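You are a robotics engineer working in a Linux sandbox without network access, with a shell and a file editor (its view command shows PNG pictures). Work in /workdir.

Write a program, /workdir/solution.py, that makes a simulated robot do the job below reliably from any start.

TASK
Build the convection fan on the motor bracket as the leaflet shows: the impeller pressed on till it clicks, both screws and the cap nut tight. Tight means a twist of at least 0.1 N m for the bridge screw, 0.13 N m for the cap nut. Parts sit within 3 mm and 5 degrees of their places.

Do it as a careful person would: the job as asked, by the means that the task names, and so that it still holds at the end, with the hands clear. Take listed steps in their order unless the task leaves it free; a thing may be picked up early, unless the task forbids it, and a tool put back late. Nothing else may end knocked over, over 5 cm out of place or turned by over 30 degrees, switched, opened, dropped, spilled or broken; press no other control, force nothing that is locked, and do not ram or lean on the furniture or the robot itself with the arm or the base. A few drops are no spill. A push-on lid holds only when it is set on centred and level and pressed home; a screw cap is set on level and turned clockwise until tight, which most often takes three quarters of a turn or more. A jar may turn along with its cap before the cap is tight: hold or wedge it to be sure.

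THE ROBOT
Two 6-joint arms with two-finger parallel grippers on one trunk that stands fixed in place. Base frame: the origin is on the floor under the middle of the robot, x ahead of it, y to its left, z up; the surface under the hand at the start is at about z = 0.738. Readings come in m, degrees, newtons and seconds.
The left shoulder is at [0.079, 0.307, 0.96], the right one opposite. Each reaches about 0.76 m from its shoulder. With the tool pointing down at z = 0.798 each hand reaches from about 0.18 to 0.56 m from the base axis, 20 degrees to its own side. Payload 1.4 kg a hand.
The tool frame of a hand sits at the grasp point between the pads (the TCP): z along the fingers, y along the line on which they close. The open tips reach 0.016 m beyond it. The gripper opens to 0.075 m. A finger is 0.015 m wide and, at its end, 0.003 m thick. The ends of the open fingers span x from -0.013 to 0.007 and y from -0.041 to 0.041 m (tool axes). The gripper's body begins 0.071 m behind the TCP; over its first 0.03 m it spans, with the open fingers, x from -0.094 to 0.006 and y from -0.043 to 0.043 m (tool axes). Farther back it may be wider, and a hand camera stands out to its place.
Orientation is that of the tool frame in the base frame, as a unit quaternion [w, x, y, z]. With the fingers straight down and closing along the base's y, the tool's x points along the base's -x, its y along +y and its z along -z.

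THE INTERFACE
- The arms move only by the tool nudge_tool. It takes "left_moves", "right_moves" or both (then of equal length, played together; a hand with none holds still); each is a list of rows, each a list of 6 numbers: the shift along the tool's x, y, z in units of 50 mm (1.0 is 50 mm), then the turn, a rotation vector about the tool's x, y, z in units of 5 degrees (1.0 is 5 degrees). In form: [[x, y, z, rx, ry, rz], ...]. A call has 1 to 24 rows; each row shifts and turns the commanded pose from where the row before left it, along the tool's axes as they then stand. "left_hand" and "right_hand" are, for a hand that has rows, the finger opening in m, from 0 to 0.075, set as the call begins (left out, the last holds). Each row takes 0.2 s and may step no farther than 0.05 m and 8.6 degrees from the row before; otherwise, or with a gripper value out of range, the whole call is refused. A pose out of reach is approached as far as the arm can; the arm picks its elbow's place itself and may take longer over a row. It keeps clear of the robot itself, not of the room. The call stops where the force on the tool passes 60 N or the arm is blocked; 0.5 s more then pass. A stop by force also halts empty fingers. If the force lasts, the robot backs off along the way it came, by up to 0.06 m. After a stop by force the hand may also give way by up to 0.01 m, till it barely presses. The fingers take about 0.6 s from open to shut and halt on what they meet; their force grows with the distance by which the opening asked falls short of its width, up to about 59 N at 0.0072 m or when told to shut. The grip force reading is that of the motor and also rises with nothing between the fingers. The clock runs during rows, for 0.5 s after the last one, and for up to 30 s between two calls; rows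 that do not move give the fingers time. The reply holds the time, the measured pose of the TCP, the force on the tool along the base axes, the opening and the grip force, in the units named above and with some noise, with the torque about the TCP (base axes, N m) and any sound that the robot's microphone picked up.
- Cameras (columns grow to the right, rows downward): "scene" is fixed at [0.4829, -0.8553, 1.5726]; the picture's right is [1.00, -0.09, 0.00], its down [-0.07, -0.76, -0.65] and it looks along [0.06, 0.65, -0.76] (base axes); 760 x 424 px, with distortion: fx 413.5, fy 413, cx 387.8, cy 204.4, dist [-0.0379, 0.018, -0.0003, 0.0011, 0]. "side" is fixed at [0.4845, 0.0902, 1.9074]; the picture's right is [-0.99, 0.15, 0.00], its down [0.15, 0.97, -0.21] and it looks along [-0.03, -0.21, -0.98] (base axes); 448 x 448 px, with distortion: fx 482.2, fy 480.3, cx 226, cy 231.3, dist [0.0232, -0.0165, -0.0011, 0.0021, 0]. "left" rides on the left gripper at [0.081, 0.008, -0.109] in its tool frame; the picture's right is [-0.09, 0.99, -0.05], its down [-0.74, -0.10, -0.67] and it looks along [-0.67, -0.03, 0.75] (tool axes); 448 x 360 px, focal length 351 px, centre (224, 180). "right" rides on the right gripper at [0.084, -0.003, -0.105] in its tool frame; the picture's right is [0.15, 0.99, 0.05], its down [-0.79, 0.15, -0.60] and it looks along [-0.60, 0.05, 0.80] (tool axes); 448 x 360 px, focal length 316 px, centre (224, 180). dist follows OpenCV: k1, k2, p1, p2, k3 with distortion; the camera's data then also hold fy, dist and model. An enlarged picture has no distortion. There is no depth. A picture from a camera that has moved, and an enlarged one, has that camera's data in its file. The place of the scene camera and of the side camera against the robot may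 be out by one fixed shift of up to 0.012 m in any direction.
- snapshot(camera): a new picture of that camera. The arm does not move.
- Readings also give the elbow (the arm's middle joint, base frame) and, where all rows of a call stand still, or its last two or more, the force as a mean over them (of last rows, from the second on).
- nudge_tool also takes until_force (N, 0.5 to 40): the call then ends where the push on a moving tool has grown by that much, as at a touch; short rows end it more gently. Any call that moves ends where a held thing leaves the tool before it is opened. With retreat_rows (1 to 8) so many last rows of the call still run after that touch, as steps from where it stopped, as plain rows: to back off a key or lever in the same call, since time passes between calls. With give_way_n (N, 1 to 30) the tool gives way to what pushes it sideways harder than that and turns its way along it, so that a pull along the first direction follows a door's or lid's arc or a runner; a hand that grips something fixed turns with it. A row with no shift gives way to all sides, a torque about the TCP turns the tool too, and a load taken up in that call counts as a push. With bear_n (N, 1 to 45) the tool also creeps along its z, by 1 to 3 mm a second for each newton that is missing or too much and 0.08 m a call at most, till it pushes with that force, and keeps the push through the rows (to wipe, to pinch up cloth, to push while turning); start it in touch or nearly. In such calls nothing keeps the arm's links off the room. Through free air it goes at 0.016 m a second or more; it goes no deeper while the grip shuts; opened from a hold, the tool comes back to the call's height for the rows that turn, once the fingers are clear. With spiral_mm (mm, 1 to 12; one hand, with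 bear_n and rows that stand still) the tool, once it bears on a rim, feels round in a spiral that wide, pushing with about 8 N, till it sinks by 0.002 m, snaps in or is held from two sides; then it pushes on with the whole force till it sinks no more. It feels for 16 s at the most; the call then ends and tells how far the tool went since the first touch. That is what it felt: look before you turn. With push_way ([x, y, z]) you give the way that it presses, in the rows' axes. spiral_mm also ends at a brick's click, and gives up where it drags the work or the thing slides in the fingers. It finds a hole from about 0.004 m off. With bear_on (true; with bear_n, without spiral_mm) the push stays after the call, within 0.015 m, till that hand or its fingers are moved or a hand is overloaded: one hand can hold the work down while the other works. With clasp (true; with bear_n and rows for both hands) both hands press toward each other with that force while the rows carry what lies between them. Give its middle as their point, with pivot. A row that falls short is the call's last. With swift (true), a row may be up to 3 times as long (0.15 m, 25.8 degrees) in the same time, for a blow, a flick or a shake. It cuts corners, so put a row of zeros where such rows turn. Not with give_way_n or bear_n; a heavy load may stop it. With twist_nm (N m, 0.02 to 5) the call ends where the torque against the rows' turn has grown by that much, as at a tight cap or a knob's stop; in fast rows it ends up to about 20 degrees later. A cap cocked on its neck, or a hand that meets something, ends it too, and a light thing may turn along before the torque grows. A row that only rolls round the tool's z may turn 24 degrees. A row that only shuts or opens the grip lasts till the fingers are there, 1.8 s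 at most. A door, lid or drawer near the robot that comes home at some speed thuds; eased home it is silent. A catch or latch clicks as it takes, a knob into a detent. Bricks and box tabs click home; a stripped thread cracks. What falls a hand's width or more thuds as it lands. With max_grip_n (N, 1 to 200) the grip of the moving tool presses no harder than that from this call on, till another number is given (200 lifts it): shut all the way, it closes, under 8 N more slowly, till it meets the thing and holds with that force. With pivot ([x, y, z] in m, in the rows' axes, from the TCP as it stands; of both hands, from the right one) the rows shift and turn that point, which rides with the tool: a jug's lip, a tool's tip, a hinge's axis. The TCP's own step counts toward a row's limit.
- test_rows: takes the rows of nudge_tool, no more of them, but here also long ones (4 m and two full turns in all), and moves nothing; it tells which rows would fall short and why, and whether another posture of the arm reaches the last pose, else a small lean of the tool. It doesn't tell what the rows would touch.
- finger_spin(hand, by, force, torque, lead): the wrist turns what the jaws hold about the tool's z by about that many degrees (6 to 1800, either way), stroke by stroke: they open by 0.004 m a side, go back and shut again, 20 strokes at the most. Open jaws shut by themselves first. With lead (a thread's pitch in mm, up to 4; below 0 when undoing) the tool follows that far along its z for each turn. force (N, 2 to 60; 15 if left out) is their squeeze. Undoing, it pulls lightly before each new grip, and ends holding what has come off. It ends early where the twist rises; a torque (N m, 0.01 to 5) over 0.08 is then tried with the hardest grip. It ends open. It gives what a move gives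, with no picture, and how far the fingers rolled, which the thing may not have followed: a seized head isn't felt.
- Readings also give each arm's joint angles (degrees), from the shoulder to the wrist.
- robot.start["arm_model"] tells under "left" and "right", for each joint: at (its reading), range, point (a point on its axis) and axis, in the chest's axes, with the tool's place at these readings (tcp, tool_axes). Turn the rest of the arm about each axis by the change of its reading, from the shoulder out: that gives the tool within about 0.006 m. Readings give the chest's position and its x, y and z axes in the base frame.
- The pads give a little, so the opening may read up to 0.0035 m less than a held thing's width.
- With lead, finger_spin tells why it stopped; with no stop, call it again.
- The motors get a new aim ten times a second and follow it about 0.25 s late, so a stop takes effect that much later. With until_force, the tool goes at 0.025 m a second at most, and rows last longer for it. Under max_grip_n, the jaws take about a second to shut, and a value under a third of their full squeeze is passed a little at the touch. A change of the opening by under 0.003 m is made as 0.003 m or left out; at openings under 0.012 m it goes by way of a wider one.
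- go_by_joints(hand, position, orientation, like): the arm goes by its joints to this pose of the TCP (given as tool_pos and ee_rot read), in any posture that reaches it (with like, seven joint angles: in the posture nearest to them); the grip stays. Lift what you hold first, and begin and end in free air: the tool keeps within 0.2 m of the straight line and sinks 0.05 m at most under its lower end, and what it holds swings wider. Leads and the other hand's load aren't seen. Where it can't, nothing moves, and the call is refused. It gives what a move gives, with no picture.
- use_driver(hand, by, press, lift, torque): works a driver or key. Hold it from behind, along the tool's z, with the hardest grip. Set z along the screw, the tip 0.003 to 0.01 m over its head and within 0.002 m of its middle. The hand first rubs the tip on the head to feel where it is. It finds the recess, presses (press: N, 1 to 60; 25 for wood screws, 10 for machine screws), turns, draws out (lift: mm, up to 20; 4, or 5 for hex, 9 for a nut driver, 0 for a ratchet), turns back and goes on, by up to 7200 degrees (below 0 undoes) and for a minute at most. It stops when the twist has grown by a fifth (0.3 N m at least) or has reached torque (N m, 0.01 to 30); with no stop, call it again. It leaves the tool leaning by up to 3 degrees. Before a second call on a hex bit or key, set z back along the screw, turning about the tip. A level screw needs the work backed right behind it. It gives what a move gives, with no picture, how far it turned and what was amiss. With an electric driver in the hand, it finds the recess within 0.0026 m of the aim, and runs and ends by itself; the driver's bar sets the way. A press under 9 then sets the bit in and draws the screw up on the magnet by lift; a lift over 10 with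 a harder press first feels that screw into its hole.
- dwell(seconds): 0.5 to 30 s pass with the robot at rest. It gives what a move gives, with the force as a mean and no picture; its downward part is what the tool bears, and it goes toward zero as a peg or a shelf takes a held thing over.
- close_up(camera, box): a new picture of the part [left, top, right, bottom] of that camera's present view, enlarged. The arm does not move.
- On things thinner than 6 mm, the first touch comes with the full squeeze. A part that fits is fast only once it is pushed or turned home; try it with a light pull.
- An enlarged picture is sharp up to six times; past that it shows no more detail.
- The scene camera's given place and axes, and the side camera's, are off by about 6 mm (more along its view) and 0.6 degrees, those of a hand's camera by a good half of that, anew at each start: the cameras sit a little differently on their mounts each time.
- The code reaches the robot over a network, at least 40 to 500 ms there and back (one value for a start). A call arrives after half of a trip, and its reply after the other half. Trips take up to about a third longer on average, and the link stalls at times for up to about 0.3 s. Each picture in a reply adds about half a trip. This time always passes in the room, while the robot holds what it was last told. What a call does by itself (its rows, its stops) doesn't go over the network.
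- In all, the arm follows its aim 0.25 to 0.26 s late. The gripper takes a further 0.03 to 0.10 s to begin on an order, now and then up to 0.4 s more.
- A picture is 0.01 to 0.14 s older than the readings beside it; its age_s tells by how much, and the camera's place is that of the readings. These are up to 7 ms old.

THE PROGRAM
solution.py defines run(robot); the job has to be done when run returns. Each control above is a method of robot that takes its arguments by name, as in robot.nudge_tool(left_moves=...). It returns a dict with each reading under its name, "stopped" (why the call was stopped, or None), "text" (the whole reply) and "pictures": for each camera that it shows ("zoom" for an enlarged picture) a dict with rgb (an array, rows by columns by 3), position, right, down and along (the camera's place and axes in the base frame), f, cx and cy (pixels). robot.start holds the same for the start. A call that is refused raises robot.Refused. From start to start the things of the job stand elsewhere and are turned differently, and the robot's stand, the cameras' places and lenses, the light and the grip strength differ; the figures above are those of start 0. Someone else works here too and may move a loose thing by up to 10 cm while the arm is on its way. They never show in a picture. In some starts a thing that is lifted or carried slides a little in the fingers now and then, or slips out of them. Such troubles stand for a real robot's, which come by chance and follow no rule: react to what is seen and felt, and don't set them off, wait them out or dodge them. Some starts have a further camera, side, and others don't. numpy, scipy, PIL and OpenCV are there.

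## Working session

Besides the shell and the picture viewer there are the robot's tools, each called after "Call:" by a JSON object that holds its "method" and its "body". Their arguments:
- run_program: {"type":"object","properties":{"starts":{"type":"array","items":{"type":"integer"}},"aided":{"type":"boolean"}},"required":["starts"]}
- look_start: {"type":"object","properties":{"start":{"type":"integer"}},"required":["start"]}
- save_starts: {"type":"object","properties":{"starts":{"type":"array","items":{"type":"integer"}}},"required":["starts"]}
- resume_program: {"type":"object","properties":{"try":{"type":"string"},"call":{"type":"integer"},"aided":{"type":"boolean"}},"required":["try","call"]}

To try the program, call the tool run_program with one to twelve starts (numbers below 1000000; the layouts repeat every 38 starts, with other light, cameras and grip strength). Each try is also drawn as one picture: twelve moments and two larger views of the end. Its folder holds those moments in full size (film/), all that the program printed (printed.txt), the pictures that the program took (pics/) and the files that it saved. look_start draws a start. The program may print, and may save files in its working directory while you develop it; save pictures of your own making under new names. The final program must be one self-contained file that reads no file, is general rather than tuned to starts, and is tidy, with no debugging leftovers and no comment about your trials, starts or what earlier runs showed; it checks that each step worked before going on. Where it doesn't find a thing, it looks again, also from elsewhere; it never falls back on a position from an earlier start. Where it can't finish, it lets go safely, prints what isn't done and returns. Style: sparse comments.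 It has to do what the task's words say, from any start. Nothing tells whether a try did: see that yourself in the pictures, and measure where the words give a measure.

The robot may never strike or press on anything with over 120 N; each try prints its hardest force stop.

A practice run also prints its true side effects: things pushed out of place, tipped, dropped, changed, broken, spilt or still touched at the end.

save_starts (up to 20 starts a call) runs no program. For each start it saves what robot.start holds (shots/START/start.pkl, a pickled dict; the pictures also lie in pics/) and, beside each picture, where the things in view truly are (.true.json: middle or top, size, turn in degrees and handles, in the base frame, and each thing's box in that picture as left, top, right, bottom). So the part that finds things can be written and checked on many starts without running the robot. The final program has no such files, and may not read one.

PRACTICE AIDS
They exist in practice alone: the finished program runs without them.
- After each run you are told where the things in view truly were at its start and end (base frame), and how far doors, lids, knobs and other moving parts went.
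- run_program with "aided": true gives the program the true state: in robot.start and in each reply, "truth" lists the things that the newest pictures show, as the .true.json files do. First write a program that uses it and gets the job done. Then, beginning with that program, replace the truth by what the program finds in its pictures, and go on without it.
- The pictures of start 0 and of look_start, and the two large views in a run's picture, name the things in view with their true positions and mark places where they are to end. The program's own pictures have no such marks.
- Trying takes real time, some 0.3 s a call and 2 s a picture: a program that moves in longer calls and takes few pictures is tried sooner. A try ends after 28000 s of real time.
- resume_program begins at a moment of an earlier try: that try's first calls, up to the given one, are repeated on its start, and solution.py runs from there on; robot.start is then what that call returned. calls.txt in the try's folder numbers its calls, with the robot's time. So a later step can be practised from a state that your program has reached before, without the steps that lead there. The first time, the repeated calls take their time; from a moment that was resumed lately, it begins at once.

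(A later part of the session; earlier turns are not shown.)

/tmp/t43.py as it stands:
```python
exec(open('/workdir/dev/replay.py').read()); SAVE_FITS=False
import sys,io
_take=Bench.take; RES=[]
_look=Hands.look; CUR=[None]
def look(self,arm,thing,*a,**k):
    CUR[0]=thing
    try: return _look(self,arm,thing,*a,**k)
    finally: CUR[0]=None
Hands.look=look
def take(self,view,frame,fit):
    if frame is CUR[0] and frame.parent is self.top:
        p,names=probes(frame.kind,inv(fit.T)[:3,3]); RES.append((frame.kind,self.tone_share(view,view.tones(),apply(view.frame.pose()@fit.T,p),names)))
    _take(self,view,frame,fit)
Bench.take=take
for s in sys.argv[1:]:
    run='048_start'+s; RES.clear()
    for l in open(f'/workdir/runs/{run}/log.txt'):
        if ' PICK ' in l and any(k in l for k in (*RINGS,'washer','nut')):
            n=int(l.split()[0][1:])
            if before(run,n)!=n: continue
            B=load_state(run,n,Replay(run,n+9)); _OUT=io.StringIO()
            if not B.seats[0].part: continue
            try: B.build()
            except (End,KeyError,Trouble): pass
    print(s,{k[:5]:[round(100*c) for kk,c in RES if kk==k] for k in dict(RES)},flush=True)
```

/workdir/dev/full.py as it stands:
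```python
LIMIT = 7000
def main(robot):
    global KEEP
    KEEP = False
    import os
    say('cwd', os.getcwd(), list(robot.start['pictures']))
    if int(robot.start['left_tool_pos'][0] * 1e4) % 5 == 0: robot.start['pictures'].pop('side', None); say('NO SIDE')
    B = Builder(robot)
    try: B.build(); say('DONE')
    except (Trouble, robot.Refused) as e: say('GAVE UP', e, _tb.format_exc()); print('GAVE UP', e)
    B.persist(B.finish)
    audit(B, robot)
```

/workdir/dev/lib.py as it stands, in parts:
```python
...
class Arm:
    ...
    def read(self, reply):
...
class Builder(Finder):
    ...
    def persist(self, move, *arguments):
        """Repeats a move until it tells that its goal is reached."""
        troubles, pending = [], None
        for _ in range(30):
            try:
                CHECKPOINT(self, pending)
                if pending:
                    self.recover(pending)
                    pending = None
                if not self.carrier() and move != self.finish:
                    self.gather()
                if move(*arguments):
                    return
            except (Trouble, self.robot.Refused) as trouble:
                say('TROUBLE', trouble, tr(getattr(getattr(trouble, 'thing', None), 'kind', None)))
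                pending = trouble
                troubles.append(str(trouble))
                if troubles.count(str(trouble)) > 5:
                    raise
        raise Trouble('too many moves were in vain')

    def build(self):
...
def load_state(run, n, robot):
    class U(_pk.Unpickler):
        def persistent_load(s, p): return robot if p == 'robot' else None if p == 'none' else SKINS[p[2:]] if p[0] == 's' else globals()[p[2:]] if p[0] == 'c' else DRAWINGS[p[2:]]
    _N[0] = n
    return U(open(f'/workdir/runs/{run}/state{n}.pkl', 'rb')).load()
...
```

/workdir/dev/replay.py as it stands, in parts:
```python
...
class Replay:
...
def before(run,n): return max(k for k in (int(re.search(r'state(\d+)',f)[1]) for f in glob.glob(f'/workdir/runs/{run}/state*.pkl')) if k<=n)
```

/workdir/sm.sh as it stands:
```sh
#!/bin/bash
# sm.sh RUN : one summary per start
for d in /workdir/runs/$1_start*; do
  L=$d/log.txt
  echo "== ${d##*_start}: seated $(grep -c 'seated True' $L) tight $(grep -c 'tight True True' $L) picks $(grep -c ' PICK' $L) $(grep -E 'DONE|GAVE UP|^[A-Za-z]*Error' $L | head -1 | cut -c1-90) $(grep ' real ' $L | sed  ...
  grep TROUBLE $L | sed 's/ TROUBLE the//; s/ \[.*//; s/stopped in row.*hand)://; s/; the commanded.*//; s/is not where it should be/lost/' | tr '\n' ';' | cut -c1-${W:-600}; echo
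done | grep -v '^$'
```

```bash
cd /workdir && sed -i 's/for _ in range(30):/for _ in range(40):/; s/troubles.count(str(trouble)) > 5/troubles.count(str(trouble)) > 8/' src/l_job.py && ./build.sh dev/full.py && cp -r src src_049 && cp dev/lib.py dev/lib049.py && sed -i 's/self.tone_share/tone_share/' /tmp/t43.py && python3 /tmp/t43.py 60 | cut -c1-200; python3 - <<'E' 2>&1 | tail -5 | cut -c1-200
exec(open('/workdir/dev/replay.py').read()); SAVE_FITS=False
run='048_start51'; n=before(run,1150); B=load_state(run,n,Replay(run,1166))
try: B.build()
except End: print('end')
E
```

```text
60 {'long ': [0, 0, 0, 0, 0, 0, 0, 0, 0, 0, 0]}
#1165 FOUND washer [654.8  -89.72 739.96] 1.0 None [([655, -92, 746], -30.0, 14)]
#1165 PLAN washer 3.6879043753567626
#1165 halfway washer 1 1.6879043753567626 1.6879043753567626
#1165 PICK washer [654.96 -89.71 737.96] right tilt 39.0 room 4.152977916169351 cost 0.9442366598407848 Style(x=0, z=2, width=22, floor=-3, cost=0, axis=None, turn=0, lean=0) q [ 18.99  71.22 -40.51  
end
```

Call:
{"method": "run_program", "body": {"starts": [65,67,68,76,77,78,79,80,81,82,83,84], "aided": true}}

```text
start 65: the program ran to its end; ended at 2888 s after 1498 calls; force stops 0; side effects: none; picture: runs/049_start65/film.png
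truly, at the start (base frame, m): motor bracket middle [0.518, 0.086, 0.769], turned 179.0 degrees; long spacer middle [0.31, 0.425, 0.748], turned -34.0 degrees; short spacer middle [0.522, -0.021, 0.746], turned 78.0 degrees; long spacer middle [0.346, -0.224, 0.748], turned -102.0 degrees; short spacer middle [0.629, -0.027, 0.746], turned -168.0 degrees; motor rotor middle [0.385, 0.131, 0.8], turned -127.0 degrees; motor stator middle [0.428, 0.25, 0.755], turned 172.0 degrees; thrust bush middle [0.319, 0.117, 0.746], turned -175.0 degrees; bearing bridge middle [0.345, -0.089, 0.745], turned -38.0 degrees; cooling disc middle [0.498, -0.124, 0.746], turned 124.0 degrees; shaft collar middle [0.602, -0.095, 0.746], turned 50.0 degrees; fiber washer middle [0.474, -0.027, 0.755], turned 114.0 degrees; bridge screw middle [0.527, 0.417, 0.745], turned 143.0 degrees; bridge screw middle [0.314, 0.211, 0.745], turned 12.0 degrees; fan impeller middle [0.584, -0.279, 0.749], turned 116.0 degrees; cap nut middle [0.307, 0.043, 0.749], turned 80.0 degrees
truly, at the end (base frame, m): motor bracket middle [0.381, -0.055, 0.769], turned 127.0 degrees; short spacer middle [0.396, -0.076, 0.789], turned 158.0 degrees; long spacer middle [0.397, -0.076, 0.755], turned -174.0 degrees; short spacer middle [0.366, -0.034, 0.789], turned -124.0 degrees; motor rotor middle [0.381, -0.055, 0.807], turned -178.0 degrees; motor stator middle [0.372, -0.042, 0.778], turned 127.0 degrees; thrust bush middle [0.382, -0.054, 0.789], turned 135.0 degrees; bearing bridge middle [0.381, -0.055, 0.799], turned 126.0 degrees; cooling disc middle [0.381, -0.055, 0.819], turned 97.0 degrees; shaft collar middle [0.381, -0.054, 0.831], turned 21.0 degrees; fiber washer middle [0.381, -0.054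, 0.854], turned 70.0 degrees; fan impeller middle [0.381, -0.055, 0.847], turned 48.0 degrees; cap nut middle [0.381, -0.055, 0.865], turned 17.0 degrees; screw block middle [0.407, 0.465, 0.749], turned -39.0 degrees; return box lid flap middle [0.41, 0.705, 0.742], turned to 0.0 degrees (shut 90.0, open 0.0); return box lid middle [0.399, 0.802, 0.742], turned to 0.0 degrees (shut 90.0, open 0.0)
truly, parts that move: return box lid flap turns from 90 (shut) to 0 (open) degrees: 0 at the start, 0 to 0 on the way, 0 at the end; return box lid turns from 90 (shut) to 0 (open) degrees: 0 at the start, 0 to 0 on the way, 0 at the end

start 67: the program ran to its end; ended at 2904 s after 1717 calls; force stops 1, the hardest at 60 N; side effects: none; picture: runs/049_start67/film.png
truly, at the start (base frame, m): motor bracket middle [0.467, -0.05, 0.776], turned -99.0 degrees; long spacer middle [0.4, 0.339, 0.755], turned 36.0 degrees; short spacer middle [0.548, -0.142, 0.753], turned -37.0 degrees; long spacer middle [0.243, -0.385, 0.755], turned 119.0 degrees; short spacer middle [0.294, -0.238, 0.753], turned 82.0 degrees; motor rotor middle [0.6, -0.099, 0.807], turned 67.0 degrees; motor stator middle [0.42, 0.19, 0.762], turned -77.0 degrees; thrust bush middle [0.367, -0.071, 0.753], turned 128.0 degrees; bearing bridge middle [0.362, 0.019, 0.752], turned 49.0 degrees; cooling disc middle [0.383, -0.17, 0.753], turned -26.0 degrees; shaft collar middle [0.285, -0.173, 0.753], turned -33.0 degrees; fiber washer middle [0.615, 0.024, 0.762], turned -124.0 degrees; bridge screw middle [0.619, -0.023, 0.752], turned 74.0 degrees; bridge screw middle [0.656, 0.158, 0.752], turned -48.0 degrees; fan impeller middle [0.596, -0.342, 0.756], turned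 93.0 degrees; cap nut middle [0.32, -0.101, 0.756], turned -96.0 degrees
truly, at the end (base frame, m): motor bracket middle [0.335, -0.02, 0.776], turned -130.0 degrees; long spacer middle [0.352, -0.001, 0.762], turned -109.0 degrees; short spacer middle [0.318, -0.039, 0.796], turned -8.0 degrees; long spacer middle [0.318, -0.039, 0.762], turned 91.0 degrees; short spacer middle [0.351, -0.001, 0.796], turned 20.0 degrees; motor rotor middle [0.334, -0.02, 0.814], turned -28.0 degrees; motor stator middle [0.324, -0.032, 0.785], turned -130.0 degrees; thrust bush middle [0.334, -0.02, 0.796], turned -3.0 degrees; bearing bridge middle [0.334, -0.02, 0.806], turned -131.0 degrees; cooling disc middle [0.334, -0.02, 0.826], turned -28.0 degrees; shaft collar middle [0.334, -0.02, 0.838], turned -56.0 degrees; fiber washer middle [0.334, -0.02, 0.861], turned 179.0 degrees; fan impeller middle [0.334, -0.02, 0.854], turned -147.0 degrees; cap nut middle [0.334, -0.02, 0.872], turned -162.0 degrees; cross screwdriver middle [0.449, -0.694, 0.853], turned 137.0 degrees; burnt element middle [0.296, -0.742, 0.762], turned -54.0 degrees

start 68: the program ran to its end; ended at 2339 s after 1425 calls; force stops 0; side effects: none; picture: runs/049_start68/film.png
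truly, at the start (base frame, m): motor bracket middle [0.521, -0.027, 0.764], turned -5.0 degrees; long spacer middle [0.548, 0.154, 0.743], turned 142.0 degrees; short spacer middle [0.548, -0.195, 0.741], turned -176.0 degrees; long spacer middle [0.51, -0.157, 0.743], turned -110.0 degrees; short spacer middle [0.415, -0.237, 0.741], turned -84.0 degrees; motor rotor middle [0.313, 0.136, 0.794], turned -122.0 degrees; motor stator middle [0.407, 0.208, 0.749], turned -172.0 degrees; thrust bush middle [0.312, 0.262, 0.74], turned -92.0 degrees; bearing bridge middle [0.377, -0.084, 0.739], turned 124.0 degrees; cooling disc middle [0.381, -0.162, 0.741], turned 9.0 degrees; shaft collar middle [0.389, -0.308, 0.741], turned 20.0 degrees; fiber washer middle [0.623, -0.171, 0.751], turned -105.0 degrees; bridge screw middle [0.393, 0.247, 0.739], turned -158.0 degrees; bridge screw middle [0.383, 0.103, 0.739], turned 143.0 degrees; fan impeller middle [0.549, -0.344, 0.744], turned -39.0 degrees; cap nut middle [0.482, -0.22, 0.743], turned 160.0 degrees
truly, at the end (base frame, m): motor bracket middle [0.398, -0.067, 0.764], turned -56.0 degrees; long spacer middle [0.412, -0.088, 0.75], turned 102.0 degrees; short spacer middle [0.413, -0.089, 0.783], turned -122.0 degrees; long spacer middle [0.382, -0.046, 0.75], turned -52.0 degrees; short spacer middle [0.383, -0.046, 0.783], turned -30.0 degrees; motor rotor middle [0.397, -0.067, 0.801], turned -177.0 degrees; motor stator middle [0.407, -0.08, 0.772], turned -55.0 degrees; thrust bush middle [0.397, -0.068, 0.783], turned -133.0 degrees; bearing bridge middle [0.397, -0.067, 0.794], turned 124.0 degrees; cooling disc middle [0.397, -0.067, 0.814], turned -27.0 degrees; shaft collar middle [0.398,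 -0.068, 0.826], turned 10.0 degrees; fiber washer middle [0.398, -0.067, 0.848], turned -100.0 degrees; fan impeller middle [0.397, -0.067, 0.841], turned -4.0 degrees; cap nut middle [0.397, -0.067, 0.859], turned 145.0 degrees; return box right lid wing middle [0.327, 0.688, 0.736], turned to 0.0 degrees (shut 90.0, open 0.0); return box lid flap middle [0.442, 0.609, 0.736], turned to 0.0 degrees (shut 90.0, open 0.0)
truly, parts that move: return box right lid wing turns from 90 (shut) to 0 (open) degrees: 0 at the start, 0 to 0 on the way, 0 at the end; return box lid flap turns from 90 (shut) to 0 (open) degrees: 0 at the start, 0 to 0 on the way, 0 at the end

start 76: the program ran to its end; ended at 2201 s after 1131 calls; force stops 0; side effects: none; picture: runs/049_start76/film.png
truly, at the start (base frame, m): motor bracket middle [0.545, -0.128, 0.767], turned -72.0 degrees; long spacer middle [0.493, 0.082, 0.746], turned 104.0 degrees; short spacer middle [0.377, -0.242, 0.744], turned 11.0 degrees; long spacer middle [0.523, -0.28, 0.746], turned 89.0 degrees; short spacer middle [0.457, 0.065, 0.744], turned 1.0 degrees; motor rotor middle [0.639, -0.097, 0.797], turned -1.0 degrees; motor stator middle [0.523, 0.006, 0.752], turned -168.0 degrees; thrust bush middle [0.438, 0.031, 0.743], turned -1.0 degrees; bearing bridge middle [0.414, -0.326, 0.742], turned 54.0 degrees; cooling disc middle [0.604, -0.359, 0.744], turned -142.0 degrees; shaft collar middle [0.535, -0.328, 0.744], turned 39.0 degrees; fiber washer middle [0.421, 0.094, 0.753], turned 72.0 degrees; bridge screw middle [0.378, 0.204, 0.742], turned 16.0 degrees; bridge screw middle [0.435, 0.13, 0.742], turned -163.0 degrees; fan impeller middle [0.611, -0.513, 0.747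], turned -79.0 degrees; cap nut middle [0.405, -0.173, 0.746], turned 96.0 degrees
truly, at the end (base frame, m): motor bracket middle [0.425, -0.113, 0.767], turned -63.0 degrees; long spacer middle [0.438, -0.137, 0.753], turned 25.0 degrees; short spacer middle [0.413, -0.091, 0.786], turned 71.0 degrees; long spacer middle [0.413, -0.089, 0.753], turned 45.0 degrees; short spacer middle [0.436, -0.137, 0.786], turned 85.0 degrees; motor rotor middle [0.425, -0.113, 0.804], turned -6.0 degrees; motor stator middle [0.432, -0.128, 0.775], turned -64.0 degrees; thrust bush middle [0.425, -0.113, 0.786], turned -34.0 degrees; bearing bridge middle [0.425, -0.113, 0.797], turned -63.0 degrees; cooling disc middle [0.425, -0.114, 0.817], turned -140.0 degrees; fiber washer middle [0.424, -0.113, 0.851], turned 30.0 degrees; bridge screw middle [0.413, -0.09, 0.797], turned 157.0 degrees; bridge screw middle [0.437, -0.137, 0.797], turned -61.0 degrees; fan impeller middle [0.425, -0.114, 0.844], turned -51.0 degrees; cap nut middle [0.425, -0.114, 0.862], turned 84.0 degrees; return box right lid wing middle [0.476, 0.589, 0.739], turned to 0.0 degrees (shut 90.0, open 0.0)
truly, parts that move: return box right lid wing turns from 90 (shut) to 0 (open) degrees: 0 at the start, 0 to 0 on the way, 0 at the end

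start 77: the program ran to its end; ended at 2176 s after 1328 calls; force stops 0; side effects: none; picture: runs/049_start77/film.png
truly, at the start (base frame, m): motor bracket middle [0.436, -0.187, 0.764], turned 14.0 degrees; long spacer middle [0.51, 0.034, 0.743], turned -102.0 degrees; short spacer middle [0.263, -0.266, 0.741], turned -142.0 degrees; long spacer middle [0.563, -0.216, 0.743], turned -2.0 degrees; short spacer middle [0.306, -0.421, 0.741], turned -109.0 degrees; motor rotor middle [0.404, 0.119, 0.795], turned -72.0 degrees; motor stator middle [0.459, -0.027, 0.75], turned -132.0 degrees; thrust bush middle [0.566, 0.203, 0.74], turned -174.0 degrees; bearing bridge middle [0.311, -0.133, 0.74], turned 23.0 degrees; cooling disc middle [0.528, -0.287, 0.741], turned 175.0 degrees; shaft collar middle [0.316, -0.359, 0.741], turned -96.0 degrees; fiber washer middle [0.272, -0.324, 0.751], turned -87.0 degrees; bridge screw middle [0.419, 0.181, 0.739], turned -87.0 degrees; bridge screw middle [0.36, 0.166, 0.739], turned -163.0 degrees; fan impeller middle [0.465, -0.417, 0.744], turned -4.0 degrees; cap nut middle [0.666, 0.22, 0.744], turned 19.0 degrees
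truly, at the end (base frame, m): motor bracket middle [0.395, -0.013, 0.764], turned -4.0 degrees; long spacer middle [0.42, -0.015, 0.75], turned -120.0 degrees; short spacer middle [0.42, -0.015, 0.783], turned 149.0 degrees; long spacer middle [0.369, -0.011, 0.75], turned -14.0 degrees; short spacer middle [0.37, -0.011, 0.784], turned -92.0 degrees; motor rotor middle [0.395, -0.013, 0.802], turned -159.0 degrees; motor stator middle [0.411, -0.014, 0.772], turned -3.0 degrees; thrust bush middle [0.395, -0.013, 0.783], turned 30.0 degrees; bearing bridge middle [0.395, -0.014, 0.794], turned -4.0 degrees; cooling disc middle [0.395, -0.014, 0.814], turned 171.0 degrees; shaft collar middle [0.394, -0.014, 0.826], turned -71.0 degrees; fiber washer middle [0.395, -0.014, 0.848], turned -57.0 degrees; bridge screw middle [0.421, -0.015, 0.794], turned 71.0 degrees; bridge screw middle [0.369, -0.011, 0.794], turned -127.0 degrees; fan impeller middle [0.395, -0.013, 0.841], turned -9.0 degrees; cap nut middle [0.395, -0.013, 0.859], turned -38.0 degrees

start 78: the program ran to its end; ended at 2097 s after 1292 calls; force stops 0; side effects: none; picture: runs/049_start78/film.png
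truly, at the start (base frame, m): motor bracket middle [0.49, -0.184, 0.77], turned -100.0 degrees; long spacer middle [0.617, -0.285, 0.749], turned -29.0 degrees; short spacer middle [0.386, 0.085, 0.747], turned 161.0 degrees; long spacer middle [0.314, -0.286, 0.749], turned -164.0 degrees; short spacer middle [0.43, -0.357, 0.747], turned -119.0 degrees; motor rotor middle [0.595, -0.101, 0.801], turned 76.0 degrees; motor stator middle [0.515, 0.025, 0.756], turned 47.0 degrees; thrust bush middle [0.343, -0.203, 0.747], turned -100.0 degrees; bearing bridge middle [0.379, -0.137, 0.746], turned -44.0 degrees; cooling disc middle [0.595, -0.225, 0.747], turned -77.0 degrees; shaft collar middle [0.539, -0.444, 0.747], turned -22.0 degrees; fiber washer middle [0.567, -0.375, 0.756], turned 30.0 degrees; bridge screw middle [0.411, 0.012, 0.746], turned 52.0 degrees; fan impeller middle [0.492, -0.575, 0.75], turned 93.0 degrees; cap nut middle [0.355, -0.3, 0.75], turned 153.0 degrees; screw block middle [0.568, 0.174, 0.776], turned -107.0 degrees
truly, at the end (base frame, m): motor bracket middle [0.404, -0.109, 0.77], turned -62.0 degrees; long spacer middle [0.417, -0.131, 0.756], turned -57.0 degrees; short spacer middle [0.417, -0.132, 0.79], turned -127.0 degrees; long spacer middle [0.392, -0.086, 0.756], turned 143.0 degrees; short spacer middle [0.393, -0.086, 0.79], turned -55.0 degrees; motor rotor middle [0.404, -0.109, 0.808], turned 57.0 degrees; motor stator middle [0.412, -0.122, 0.779], turned -61.0 degrees; thrust bush middle [0.404, -0.109, 0.79], turned -106.0 degrees; bearing bridge middle [0.404, -0.109, 0.8], turned -62.0 degrees; cooling disc middle [0.404, -0.109, 0.82], turned -81.0 degrees; shaft collar middle [0.404, -0.109, 0.832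], turned 77.0 degrees; fiber washer middle [0.404, -0.109, 0.855], turned 66.0 degrees; bridge screw middle [0.392, -0.086, 0.801], turned 63.0 degrees; fan impeller middle [0.404, -0.109, 0.848], turned 73.0 degrees; cap nut middle [0.404, -0.109, 0.866], turned -168.0 degrees; cross screwdriver middle [0.496, -0.766, 0.855], turned 145.0 degrees
truly, parts that move: return box right lid wing turns from 90 (shut) to 0 (open) degrees: 0 at the start, 0 to 0 on the way, 0 at the end

start 79: the program ran to its end; ended at 2439 s after 1301 calls; force stops 0; side effects: none; picture: runs/049_start79/film.png
truly, at the start (base frame, m): motor bracket middle [0.495, -0.158, 0.765], turned 21.0 degrees; long spacer middle [0.339, -0.292, 0.744], turned -108.0 degrees; short spacer middle [0.603, 0.25, 0.742], turned -43.0 degrees; long spacer middle [0.443, -0.32, 0.744], turned 149.0 degrees; short spacer middle [0.348, -0.115, 0.742], turned -149.0 degrees; motor rotor middle [0.564, -0.338, 0.796], turned 142.0 degrees; motor stator middle [0.456, 0.006, 0.751], turned 174.0 degrees; thrust bush middle [0.471, 0.074, 0.742], turned 174.0 degrees; bearing bridge middle [0.324, -0.208, 0.741], turned -29.0 degrees; cooling disc middle [0.321, -0.35, 0.742], turned -53.0 degrees; shaft collar middle [0.248, -0.306, 0.742], turned 117.0 degrees; fiber washer middle [0.497, -0.311, 0.75], turned 84.0 degrees; bridge screw middle [0.288, -0.115, 0.74], turned -119.0 degrees; bridge screw middle [0.52, 0.117, 0.74], turned 93.0 degrees; fan impeller middle [0.466, -0.486, 0.745], turned -53.0 degrees; cap nut middle [0.301, -0.087, 0.745], turned 114.0 degrees
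truly, at the end (base frame, m): motor bracket middle [0.431, -0.124, 0.765], turned 106.0 degrees; short spacer middle [0.424, -0.1, 0.785], turned -110.0 degrees; long spacer middle [0.437, -0.149, 0.751], turned 125.0 degrees; short spacer middle [0.437, -0.149, 0.785], turned 128.0 degrees; motor rotor middle [0.431, -0.124, 0.803], turned 142.0 degrees; motor stator middle [0.427, -0.109, 0.773], turned 105.0 degrees; thrust bush middle [0.432, -0.124, 0.785], turned 117.0 degrees; bearing bridge middle [0.431, -0.125, 0.795], turned 106.0 degrees; cooling disc middle [0.431, -0.124, 0.815], turned -19.0 degrees; shaft collar middle [0.431, -0.124, 0.827], turned 60.0 degrees; fiber washer middle [0.431, -0.124, 0.85], turned 78.0 degrees; bridge screw middle [0.424, -0.099, 0.796], turned 129.0 degrees; bridge screw middle [0.438, -0.149, 0.796], turned -48.0 degrees; fan impeller middle [0.431, -0.124, 0.843], turned -35.0 degrees; cap nut middle [0.431, -0.124, 0.86], turned 40.0 degrees; cross screwdriver middle [0.484, -0.805, 0.846], turned 93.0 degrees

start 80: the program ran to its end; ended at 2145 s after 1289 calls; force stops 0; side effects: none; picture: runs/049_start80/film.png
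truly, at the start (base frame, m): motor bracket middle [0.55, -0.086, 0.764], turned -33.0 degrees; long spacer middle [0.454, 0.259, 0.743], turned -4.0 degrees; short spacer middle [0.478, -0.157, 0.741], turned 40.0 degrees; long spacer middle [0.46, 0.21, 0.743], turned -82.0 degrees; short spacer middle [0.304, -0.344, 0.741], turned 42.0 degrees; motor rotor middle [0.526, 0.177, 0.795], turned 103.0 degrees; motor stator middle [0.435, 0.328, 0.75], turned -15.0 degrees; thrust bush middle [0.372, 0.141, 0.741], turned 114.0 degrees; bearing bridge middle [0.383, 0.081, 0.74], turned 93.0 degrees; cooling disc middle [0.364, -0.007, 0.741], turned -5.0 degrees; shaft collar middle [0.31, -0.223, 0.741], turned -117.0 degrees; fiber washer middle [0.561, -0.242, 0.751], turned 44.0 degrees; bridge screw middle [0.414, 0.179, 0.74], turned 126.0 degrees; bridge screw middle [0.624, 0.05, 0.74], turned -51.0 degrees; fan impeller middle [0.519, -0.377, 0.744], turned 141.0 degrees; cap nut middle [0.414, -0.106, 0.744], turned -93.0 degrees
truly, at the end (base frame, m): motor bracket middle [0.378, -0.139, 0.764], turned -63.0 degrees; long spacer middle [0.366, -0.115, 0.75], turned -52.0 degrees; short spacer middle [0.39, -0.163, 0.784], turned 145.0 degrees; long spacer middle [0.391, -0.162, 0.75], turned -131.0 degrees; short spacer middle [0.366, -0.117, 0.784], turned 102.0 degrees; motor rotor middle [0.378, -0.139, 0.802], turned 31.0 degrees; motor stator middle [0.385, -0.153, 0.773], turned -63.0 degrees; thrust bush middle [0.378, -0.139, 0.784], turned 64.0 degrees; bearing bridge middle [0.377, -0.139, 0.794], turned -63.0 degrees; cooling disc middle [0.378, -0.139, 0.814], turned -29.0 degrees; shaft collar middle [0.378, -0.139, 0.826], turned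 -129.0 degrees; fiber washer middle [0.378, -0.139, 0.849], turned 54.0 degrees; bridge screw middle [0.366, -0.116, 0.795], turned 162.0 degrees; bridge screw middle [0.39, -0.162, 0.795], turned -153.0 degrees; fan impeller middle [0.378, -0.139, 0.842], turned 168.0 degrees; cap nut middle [0.378, -0.139, 0.86], turned -132.0 degrees

start 81: the program ran to its end; ended at 1737 s after 885 calls; force stops 0; side effects: none; picture: runs/049_start81/film.png
truly, at the start (base frame, m): motor bracket middle [0.524, -0.02, 0.769], turned 173.0 degrees; long spacer middle [0.329, -0.099, 0.748], turned 17.0 degrees; short spacer middle [0.455, 0.245, 0.746], turned 118.0 degrees; long spacer middle [0.382, 0.024, 0.748], turned 166.0 degrees; short spacer middle [0.56, -0.203, 0.746], turned 73.0 degrees; motor rotor middle [0.316, 0.03, 0.8], turned -81.0 degrees; motor stator middle [0.455, 0.412, 0.755], turned -13.0 degrees; thrust bush middle [0.49, 0.216, 0.745], turned -61.0 degrees; bearing bridge middle [0.383, -0.191, 0.745], turned 10.0 degrees; cooling disc middle [0.378, -0.078, 0.746], turned -90.0 degrees; shaft collar middle [0.385, -0.151, 0.746], turned -99.0 degrees; fiber washer middle [0.367, -0.326, 0.754], turned -105.0 degrees; bridge screw middle [0.47, 0.133, 0.744], turned -172.0 degrees; bridge screw middle [0.5, 0.283, 0.744], turned 74.0 degrees; fan impeller middle [0.553, -0.325, 0.749], turned 155.0 degrees; cap nut middle [0.473, -0.167, 0.749], turned -172.0 degrees
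truly, at the end (base frame, m): motor bracket middle [0.395, 0.133, 0.769], turned -124.0 degrees; long spacer middle [0.379, 0.112, 0.755], turned -21.0 degrees; short spacer middle [0.409, 0.155, 0.789], turned 109.0 degrees; long spacer middle [0.41, 0.155, 0.755], turned 94.0 degrees; short spacer middle [0.379, 0.111, 0.789], turned 107.0 degrees; motor rotor middle [0.394, 0.133, 0.807], turned -72.0 degrees; motor stator middle [0.385, 0.12, 0.777], turned -124.0 degrees; thrust bush middle [0.395, 0.134, 0.788], turned -131.0 degrees; bearing bridge middle [0.394, 0.134, 0.799], turned 56.0 degrees; cooling disc middle [0.378, -0.078, 0.746], turned -90.0 degrees; shaft collar middle [0.385, -0.151, 0.746], turned -99.0 degrees; fiber washer middle [0.367, -0.326, 0.754], turned -105.0 degrees; bridge screw middle [0.512, 0.113, 0.748], turned -85.0 degrees; bridge screw middle [0.409, 0.155, 0.799], turned 3.0 degrees; fan impeller middle [0.553, -0.325, 0.749], turned 155.0 degrees; cap nut middle [0.473, -0.167, 0.749], turned -172.0 degrees
GAVE UP the screw cannot be taken where it lies

start 82: the program ran to its end; ended at 2634 s after 1332 calls; force stops 0; side effects: none; picture: runs/049_start82/film.png
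truly, at the start (base frame, m): motor bracket middle [0.564, -0.226, 0.759], turned -114.0 degrees; long spacer middle [0.555, -0.379, 0.738], turned -109.0 degrees; short spacer middle [0.404, 0.069, 0.736], turned 176.0 degrees; long spacer middle [0.446, -0.613, 0.738], turned -119.0 degrees; short spacer middle [0.529, -0.033, 0.736], turned 158.0 degrees; motor rotor middle [0.405, -0.279, 0.79], turned 22.0 degrees; motor stator middle [0.472, 0.019, 0.745], turned 2.0 degrees; thrust bush middle [0.359, -0.361, 0.735], turned -58.0 degrees; bearing bridge middle [0.382, -0.218, 0.735], turned -9.0 degrees; cooling disc middle [0.375, -0.48, 0.736], turned 147.0 degrees; shaft collar middle [0.574, -0.065, 0.736], turned -102.0 degrees; fiber washer middle [0.474, 0.129, 0.746], turned -120.0 degrees; bridge screw middle [0.5, -0.094, 0.734], turned 56.0 degrees; fan impeller middle [0.499, -0.48, 0.739], turned -32.0 degrees; cap nut middle [0.461, -0.198, 0.739], turned -119.0 degrees; return box right lid wing middle [0.59, 0.52, 0.732], turned to 0.0 degrees (shut 90.0, open 0.0)
truly, at the end (base frame, m): motor bracket middle [0.421, -0.101, 0.759], turned -71.0 degrees; long spacer middle [0.429, -0.125, 0.745], turned -67.0 degrees; long spacer middle [0.413, -0.076, 0.745], turned 38.0 degrees; short spacer middle [0.43, -0.125, 0.779], turned -143.0 degrees; motor rotor middle [0.421, -0.101, 0.797], turned 13.0 degrees; motor stator middle [0.426, -0.117, 0.767], turned -71.0 degrees; bearing bridge middle [0.421, -0.101, 0.789], turned 108.0 degrees; cooling disc middle [0.421, -0.101, 0.809], turned 163.0 degrees; shaft collar middle [0.421, -0.101, 0.821], turned -133.0 degrees; fiber washer middle [0.421, -0.101, 0.844], turned -131.0 degrees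; fan impeller middle [0.421, -0.101, 0.837], turned -19.0 degrees; cap nut middle [0.421, -0.101, 0.854], turned -138.0 degrees; return box right lid wing middle [0.59, 0.52, 0.732], turned to 0.0 degrees (shut 90.0, open 0.0); return box right back ear middle [0.602, 0.627, 0.732], turned to 0.0 degrees (shut 90.0, open 0.0)
truly, parts that move: return box right lid wing turns from 90 (shut) to 0 (open) degrees: 0 at the start, 0 to 0 on the way, 0 at the end; return box right back ear turns from 90 (shut) to 0 (open) degrees: 0 at the start, 0 to 0 on the way, 0 at the end

start 83: the program ran to its end; ended at 2299 s after 1415 calls; force stops 0; side effects: none; picture: runs/049_start83/film.png
truly, at the start (base frame, m): motor bracket middle [0.65, -0.097, 0.777], turned 68.0 degrees; long spacer middle [0.381, -0.134, 0.756], turned 178.0 degrees; short spacer middle [0.474, -0.228, 0.754], turned 140.0 degrees; long spacer middle [0.477, 0.001, 0.756], turned 55.0 degrees; short spacer middle [0.372, -0.257, 0.754], turned 16.0 degrees; motor rotor middle [0.729, 0.117, 0.807], turned 14.0 degrees; motor stator middle [0.509, 0.14, 0.762], turned 86.0 degrees; thrust bush middle [0.604, 0.038, 0.753], turned 171.0 degrees; bearing bridge middle [0.44, 0.081, 0.752], turned 106.0 degrees; cooling disc middle [0.421, -0.084, 0.754], turned -172.0 degrees; shaft collar middle [0.368, -0.098, 0.754], turned -54.0 degrees; fiber washer middle [0.557, -0.029, 0.764], turned 107.0 degrees; bridge screw middle [0.48, 0.269, 0.752], turned -69.0 degrees; bridge screw middle [0.672, 0.267, 0.752], turned -122.0 degrees; fan impeller middle [0.55, -0.403, 0.757], turned 116.0 degrees; cap nut middle [0.582, -0.267, 0.756], turned 112.0 degrees
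truly, at the end (base frame, m): motor bracket middle [0.449, -0.114, 0.777], turned 83.0 degrees; long spacer middle [0.446, -0.14, 0.763], turned 121.0 degrees; short spacer middle [0.453, -0.088, 0.796], turned 24.0 degrees; long spacer middle [0.452, -0.089, 0.763], turned 122.0 degrees; short spacer middle [0.447, -0.139, 0.796], turned -20.0 degrees; motor rotor middle [0.45, -0.114, 0.814], turned -100.0 degrees; motor stator middle [0.451, -0.097, 0.785], turned 84.0 degrees; thrust bush middle [0.449, -0.114, 0.796], turned 84.0 degrees; bearing bridge middle [0.45, -0.115, 0.807], turned 83.0 degrees; cooling disc middle [0.45, -0.114, 0.827], turned 140.0 degrees; shaft collar middle [0.45, -0.114, 0.839], turned -88.0 degrees; fiber washer middle [0.45, -0.114, 0.861], turned 82.0 degrees; bridge screw middle [0.452, -0.088, 0.807], turned 145.0 degrees; bridge screw middle [0.446, -0.14, 0.807], turned -140.0 degrees; fan impeller middle [0.45, -0.114, 0.854], turned -92.0 degrees; cap nut middle [0.45, -0.114, 0.872], turned 163.0 degrees

start 84: the program ran to its end; ended at 2836 s after 1511 calls; force stops 0; side effects: none; picture: runs/049_start84/film.png
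truly, at the start (base frame, m): motor bracket middle [0.553, 0.091, 0.777], turned 169.0 degrees; long spacer middle [0.645, -0.029, 0.756], turned 98.0 degrees; short spacer middle [0.408, -0.101, 0.754], turned 8.0 degrees; long spacer middle [0.414, 0.085, 0.756], turned -65.0 degrees; short spacer middle [0.695, -0.12, 0.754], turned -17.0 degrees; motor rotor middle [0.374, 0.175, 0.808], turned -105.0 degrees; motor stator middle [0.43, 0.468, 0.763], turned 13.0 degrees; thrust bush middle [0.438, 0.135, 0.754], turned 40.0 degrees; bearing bridge middle [0.546, -0.158, 0.753], turned 131.0 degrees; cooling disc middle [0.529, -0.012, 0.754], turned 107.0 degrees; shaft collar middle [0.537, -0.277, 0.754], turned -89.0 degrees; fiber washer middle [0.477, 0.228, 0.764], turned -50.0 degrees; bridge screw middle [0.341, 0.242, 0.752], turned 179.0 degrees; bridge screw middle [0.528, 0.224, 0.752], turned 51.0 degrees; fan impeller middle [0.684, -0.299, 0.757], turned 95.0 degrees; cap nut middle [0.423, -0.158, 0.757], turned -108.0 degrees
truly, at the end (base frame, m): motor bracket middle [0.401, 0.133, 0.777], turned 171.0 degrees; long spacer middle [0.376, 0.137, 0.763], turned 58.0 degrees; short spacer middle [0.426, 0.129, 0.797], turned 102.0 degrees; long spacer middle [0.427, 0.13, 0.763], turned -43.0 degrees; short spacer middle [0.375, 0.137, 0.797], turned 29.0 degrees; motor rotor middle [0.401, 0.133, 0.815], turned 152.0 degrees; motor stator middle [0.385, 0.136, 0.785], turned 171.0 degrees; thrust bush middle [0.401, 0.133, 0.797], turned -49.0 degrees; bearing bridge middle [0.402, 0.134, 0.807], turned 171.0 degrees; cooling disc middle [0.401, 0.134, 0.827], turned 110.0 degrees; shaft collar middle [0.402, 0.134, 0.839], turned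 -61.0 degrees; fiber washer middle [0.401, 0.133, 0.862], turned -61.0 degrees; fan impeller middle [0.402, 0.133, 0.855], turned 169.0 degrees; cap nut middle [0.402, 0.133, 0.872], turned -161.0 degrees; screw block middle [0.445, 0.342, 0.757], turned -83.0 degrees; electric cross screwdriver middle [0.588, 0.414, 0.907], turned -87.0 degrees
```

```bash
cd /workdir && ./sm.sh 049 | cut -c1-400
```

```text
== 65: seated 15 tight 3 picks 22 #1496 DONE #1498 real 6104 cpu 174 MB 242
#489 bridge cannot be made out between the fingers;#493 bridge lost;#1089 impeller does not go on;#1145 impeller does not go on;#1224 washer lost;#1236 washer lost;
== 67: seated 15 tight 3 picks 25 #1714 DONE #1717 real 5532 cpu 322 MB 280
#443 short spacer lost;#827 screw is not tight yet;#1010 fingers find nothing to turn;#1185 nut lost;#1409 nut lost;#1415 nut cannot be taken where it lies;#1421 nut cannot be taken where it lies;#1425 nut has moved;#1428 nut cannot be taken where it lies;#1433 nut cannot be taken where it lies;#1436 nut cannot be taken where it lies;#1439 nut cannot be taken where it lies;#1442 nut cannot be take
== 68: seated 15 tight 3 picks 19 #1422 DONE #1425 real 5050 cpu 165 MB 273
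#426 short spacer has slid in the fingers;
== 76: seated 15 tight 3 picks 20 #1128 DONE #1131 real 4597 cpu 129 MB 267
#388 bridge lost;#929 washer has moved;
== 77: seated 15 tight 3 picks 18 #1325 DONE #1328 real 4793 cpu 164 MB 270
#654 fingers find nothing to turn;#920 screw is not tight yet;
== 78: seated 15 tight 3 picks 18 #1289 DONE #1292 real 4935 cpu 126 MB 221
== 79: seated 15 tight 3 picks 22 #1298 DONE #1301 real 5536 cpu 191 MB 270
#127 long spacer lost;#734 screw is not home;#739 screw cannot be taken where it lies;#778 screw is not home;#795 screw lost;
== 80: seated 15 tight 3 picks 21 #1286 DONE #1289 real 4922 cpu 153 MB 270
#302 stator does not go on;#424 right arm was stopped:  the held thing left the tool;#444 bridge has slid in the fingers;#774 screw is not home;#1065 impeller has slid in the fingers;#1088 washer has moved;
== 81: seated 9 tight 1 picks 20 #883 GAVE UP the screw cannot be taken where it lies Traceback (most recent call last): #885 real 2803 cpu 261 MB 262
#400 bush lost;#512 screw is not home;#525 grip on the screw missed;#532 screw cannot be made out between the fingers;#537 screw has moved;#540 screw has moved;#593 screw is not home;#597 screw has moved;#809 screw is not tight yet;#843 grip on the screw missed;#848 screw lost;#855 screw cannot be taken where it lies;#859 screw cannot be taken where it lies;#862 screw cannot be taken where it lies
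== 82: seated 15 tight 3 picks 28 #1329 DONE #1332 real 5208 cpu 154 MB 244
#164 long spacer has moved;#170 long spacer cannot be made out between the fingers;#173 long spacer lost;#362 short spacer has moved;#402 short spacer has moved;#405 short spacer has moved;#722 screw lost;#1004 collar has moved;#1089 grip on the washer missed;#1095 washer lost;
== 83: seated 15 tight 3 picks 19 #1412 DONE #1415 real 5148 cpu 142 MB 247
#817 screw is not tight yet;
== 84: seated 15 tight 3 picks 22 #1508 DONE #1511 real 5152 cpu 170 MB 275
#206 long spacer lost;#308 short spacer has slid in the fingers;#655 screw is not tight yet;#1095 screw is not tight yet;#1177 fingers find nothing to turn;
```

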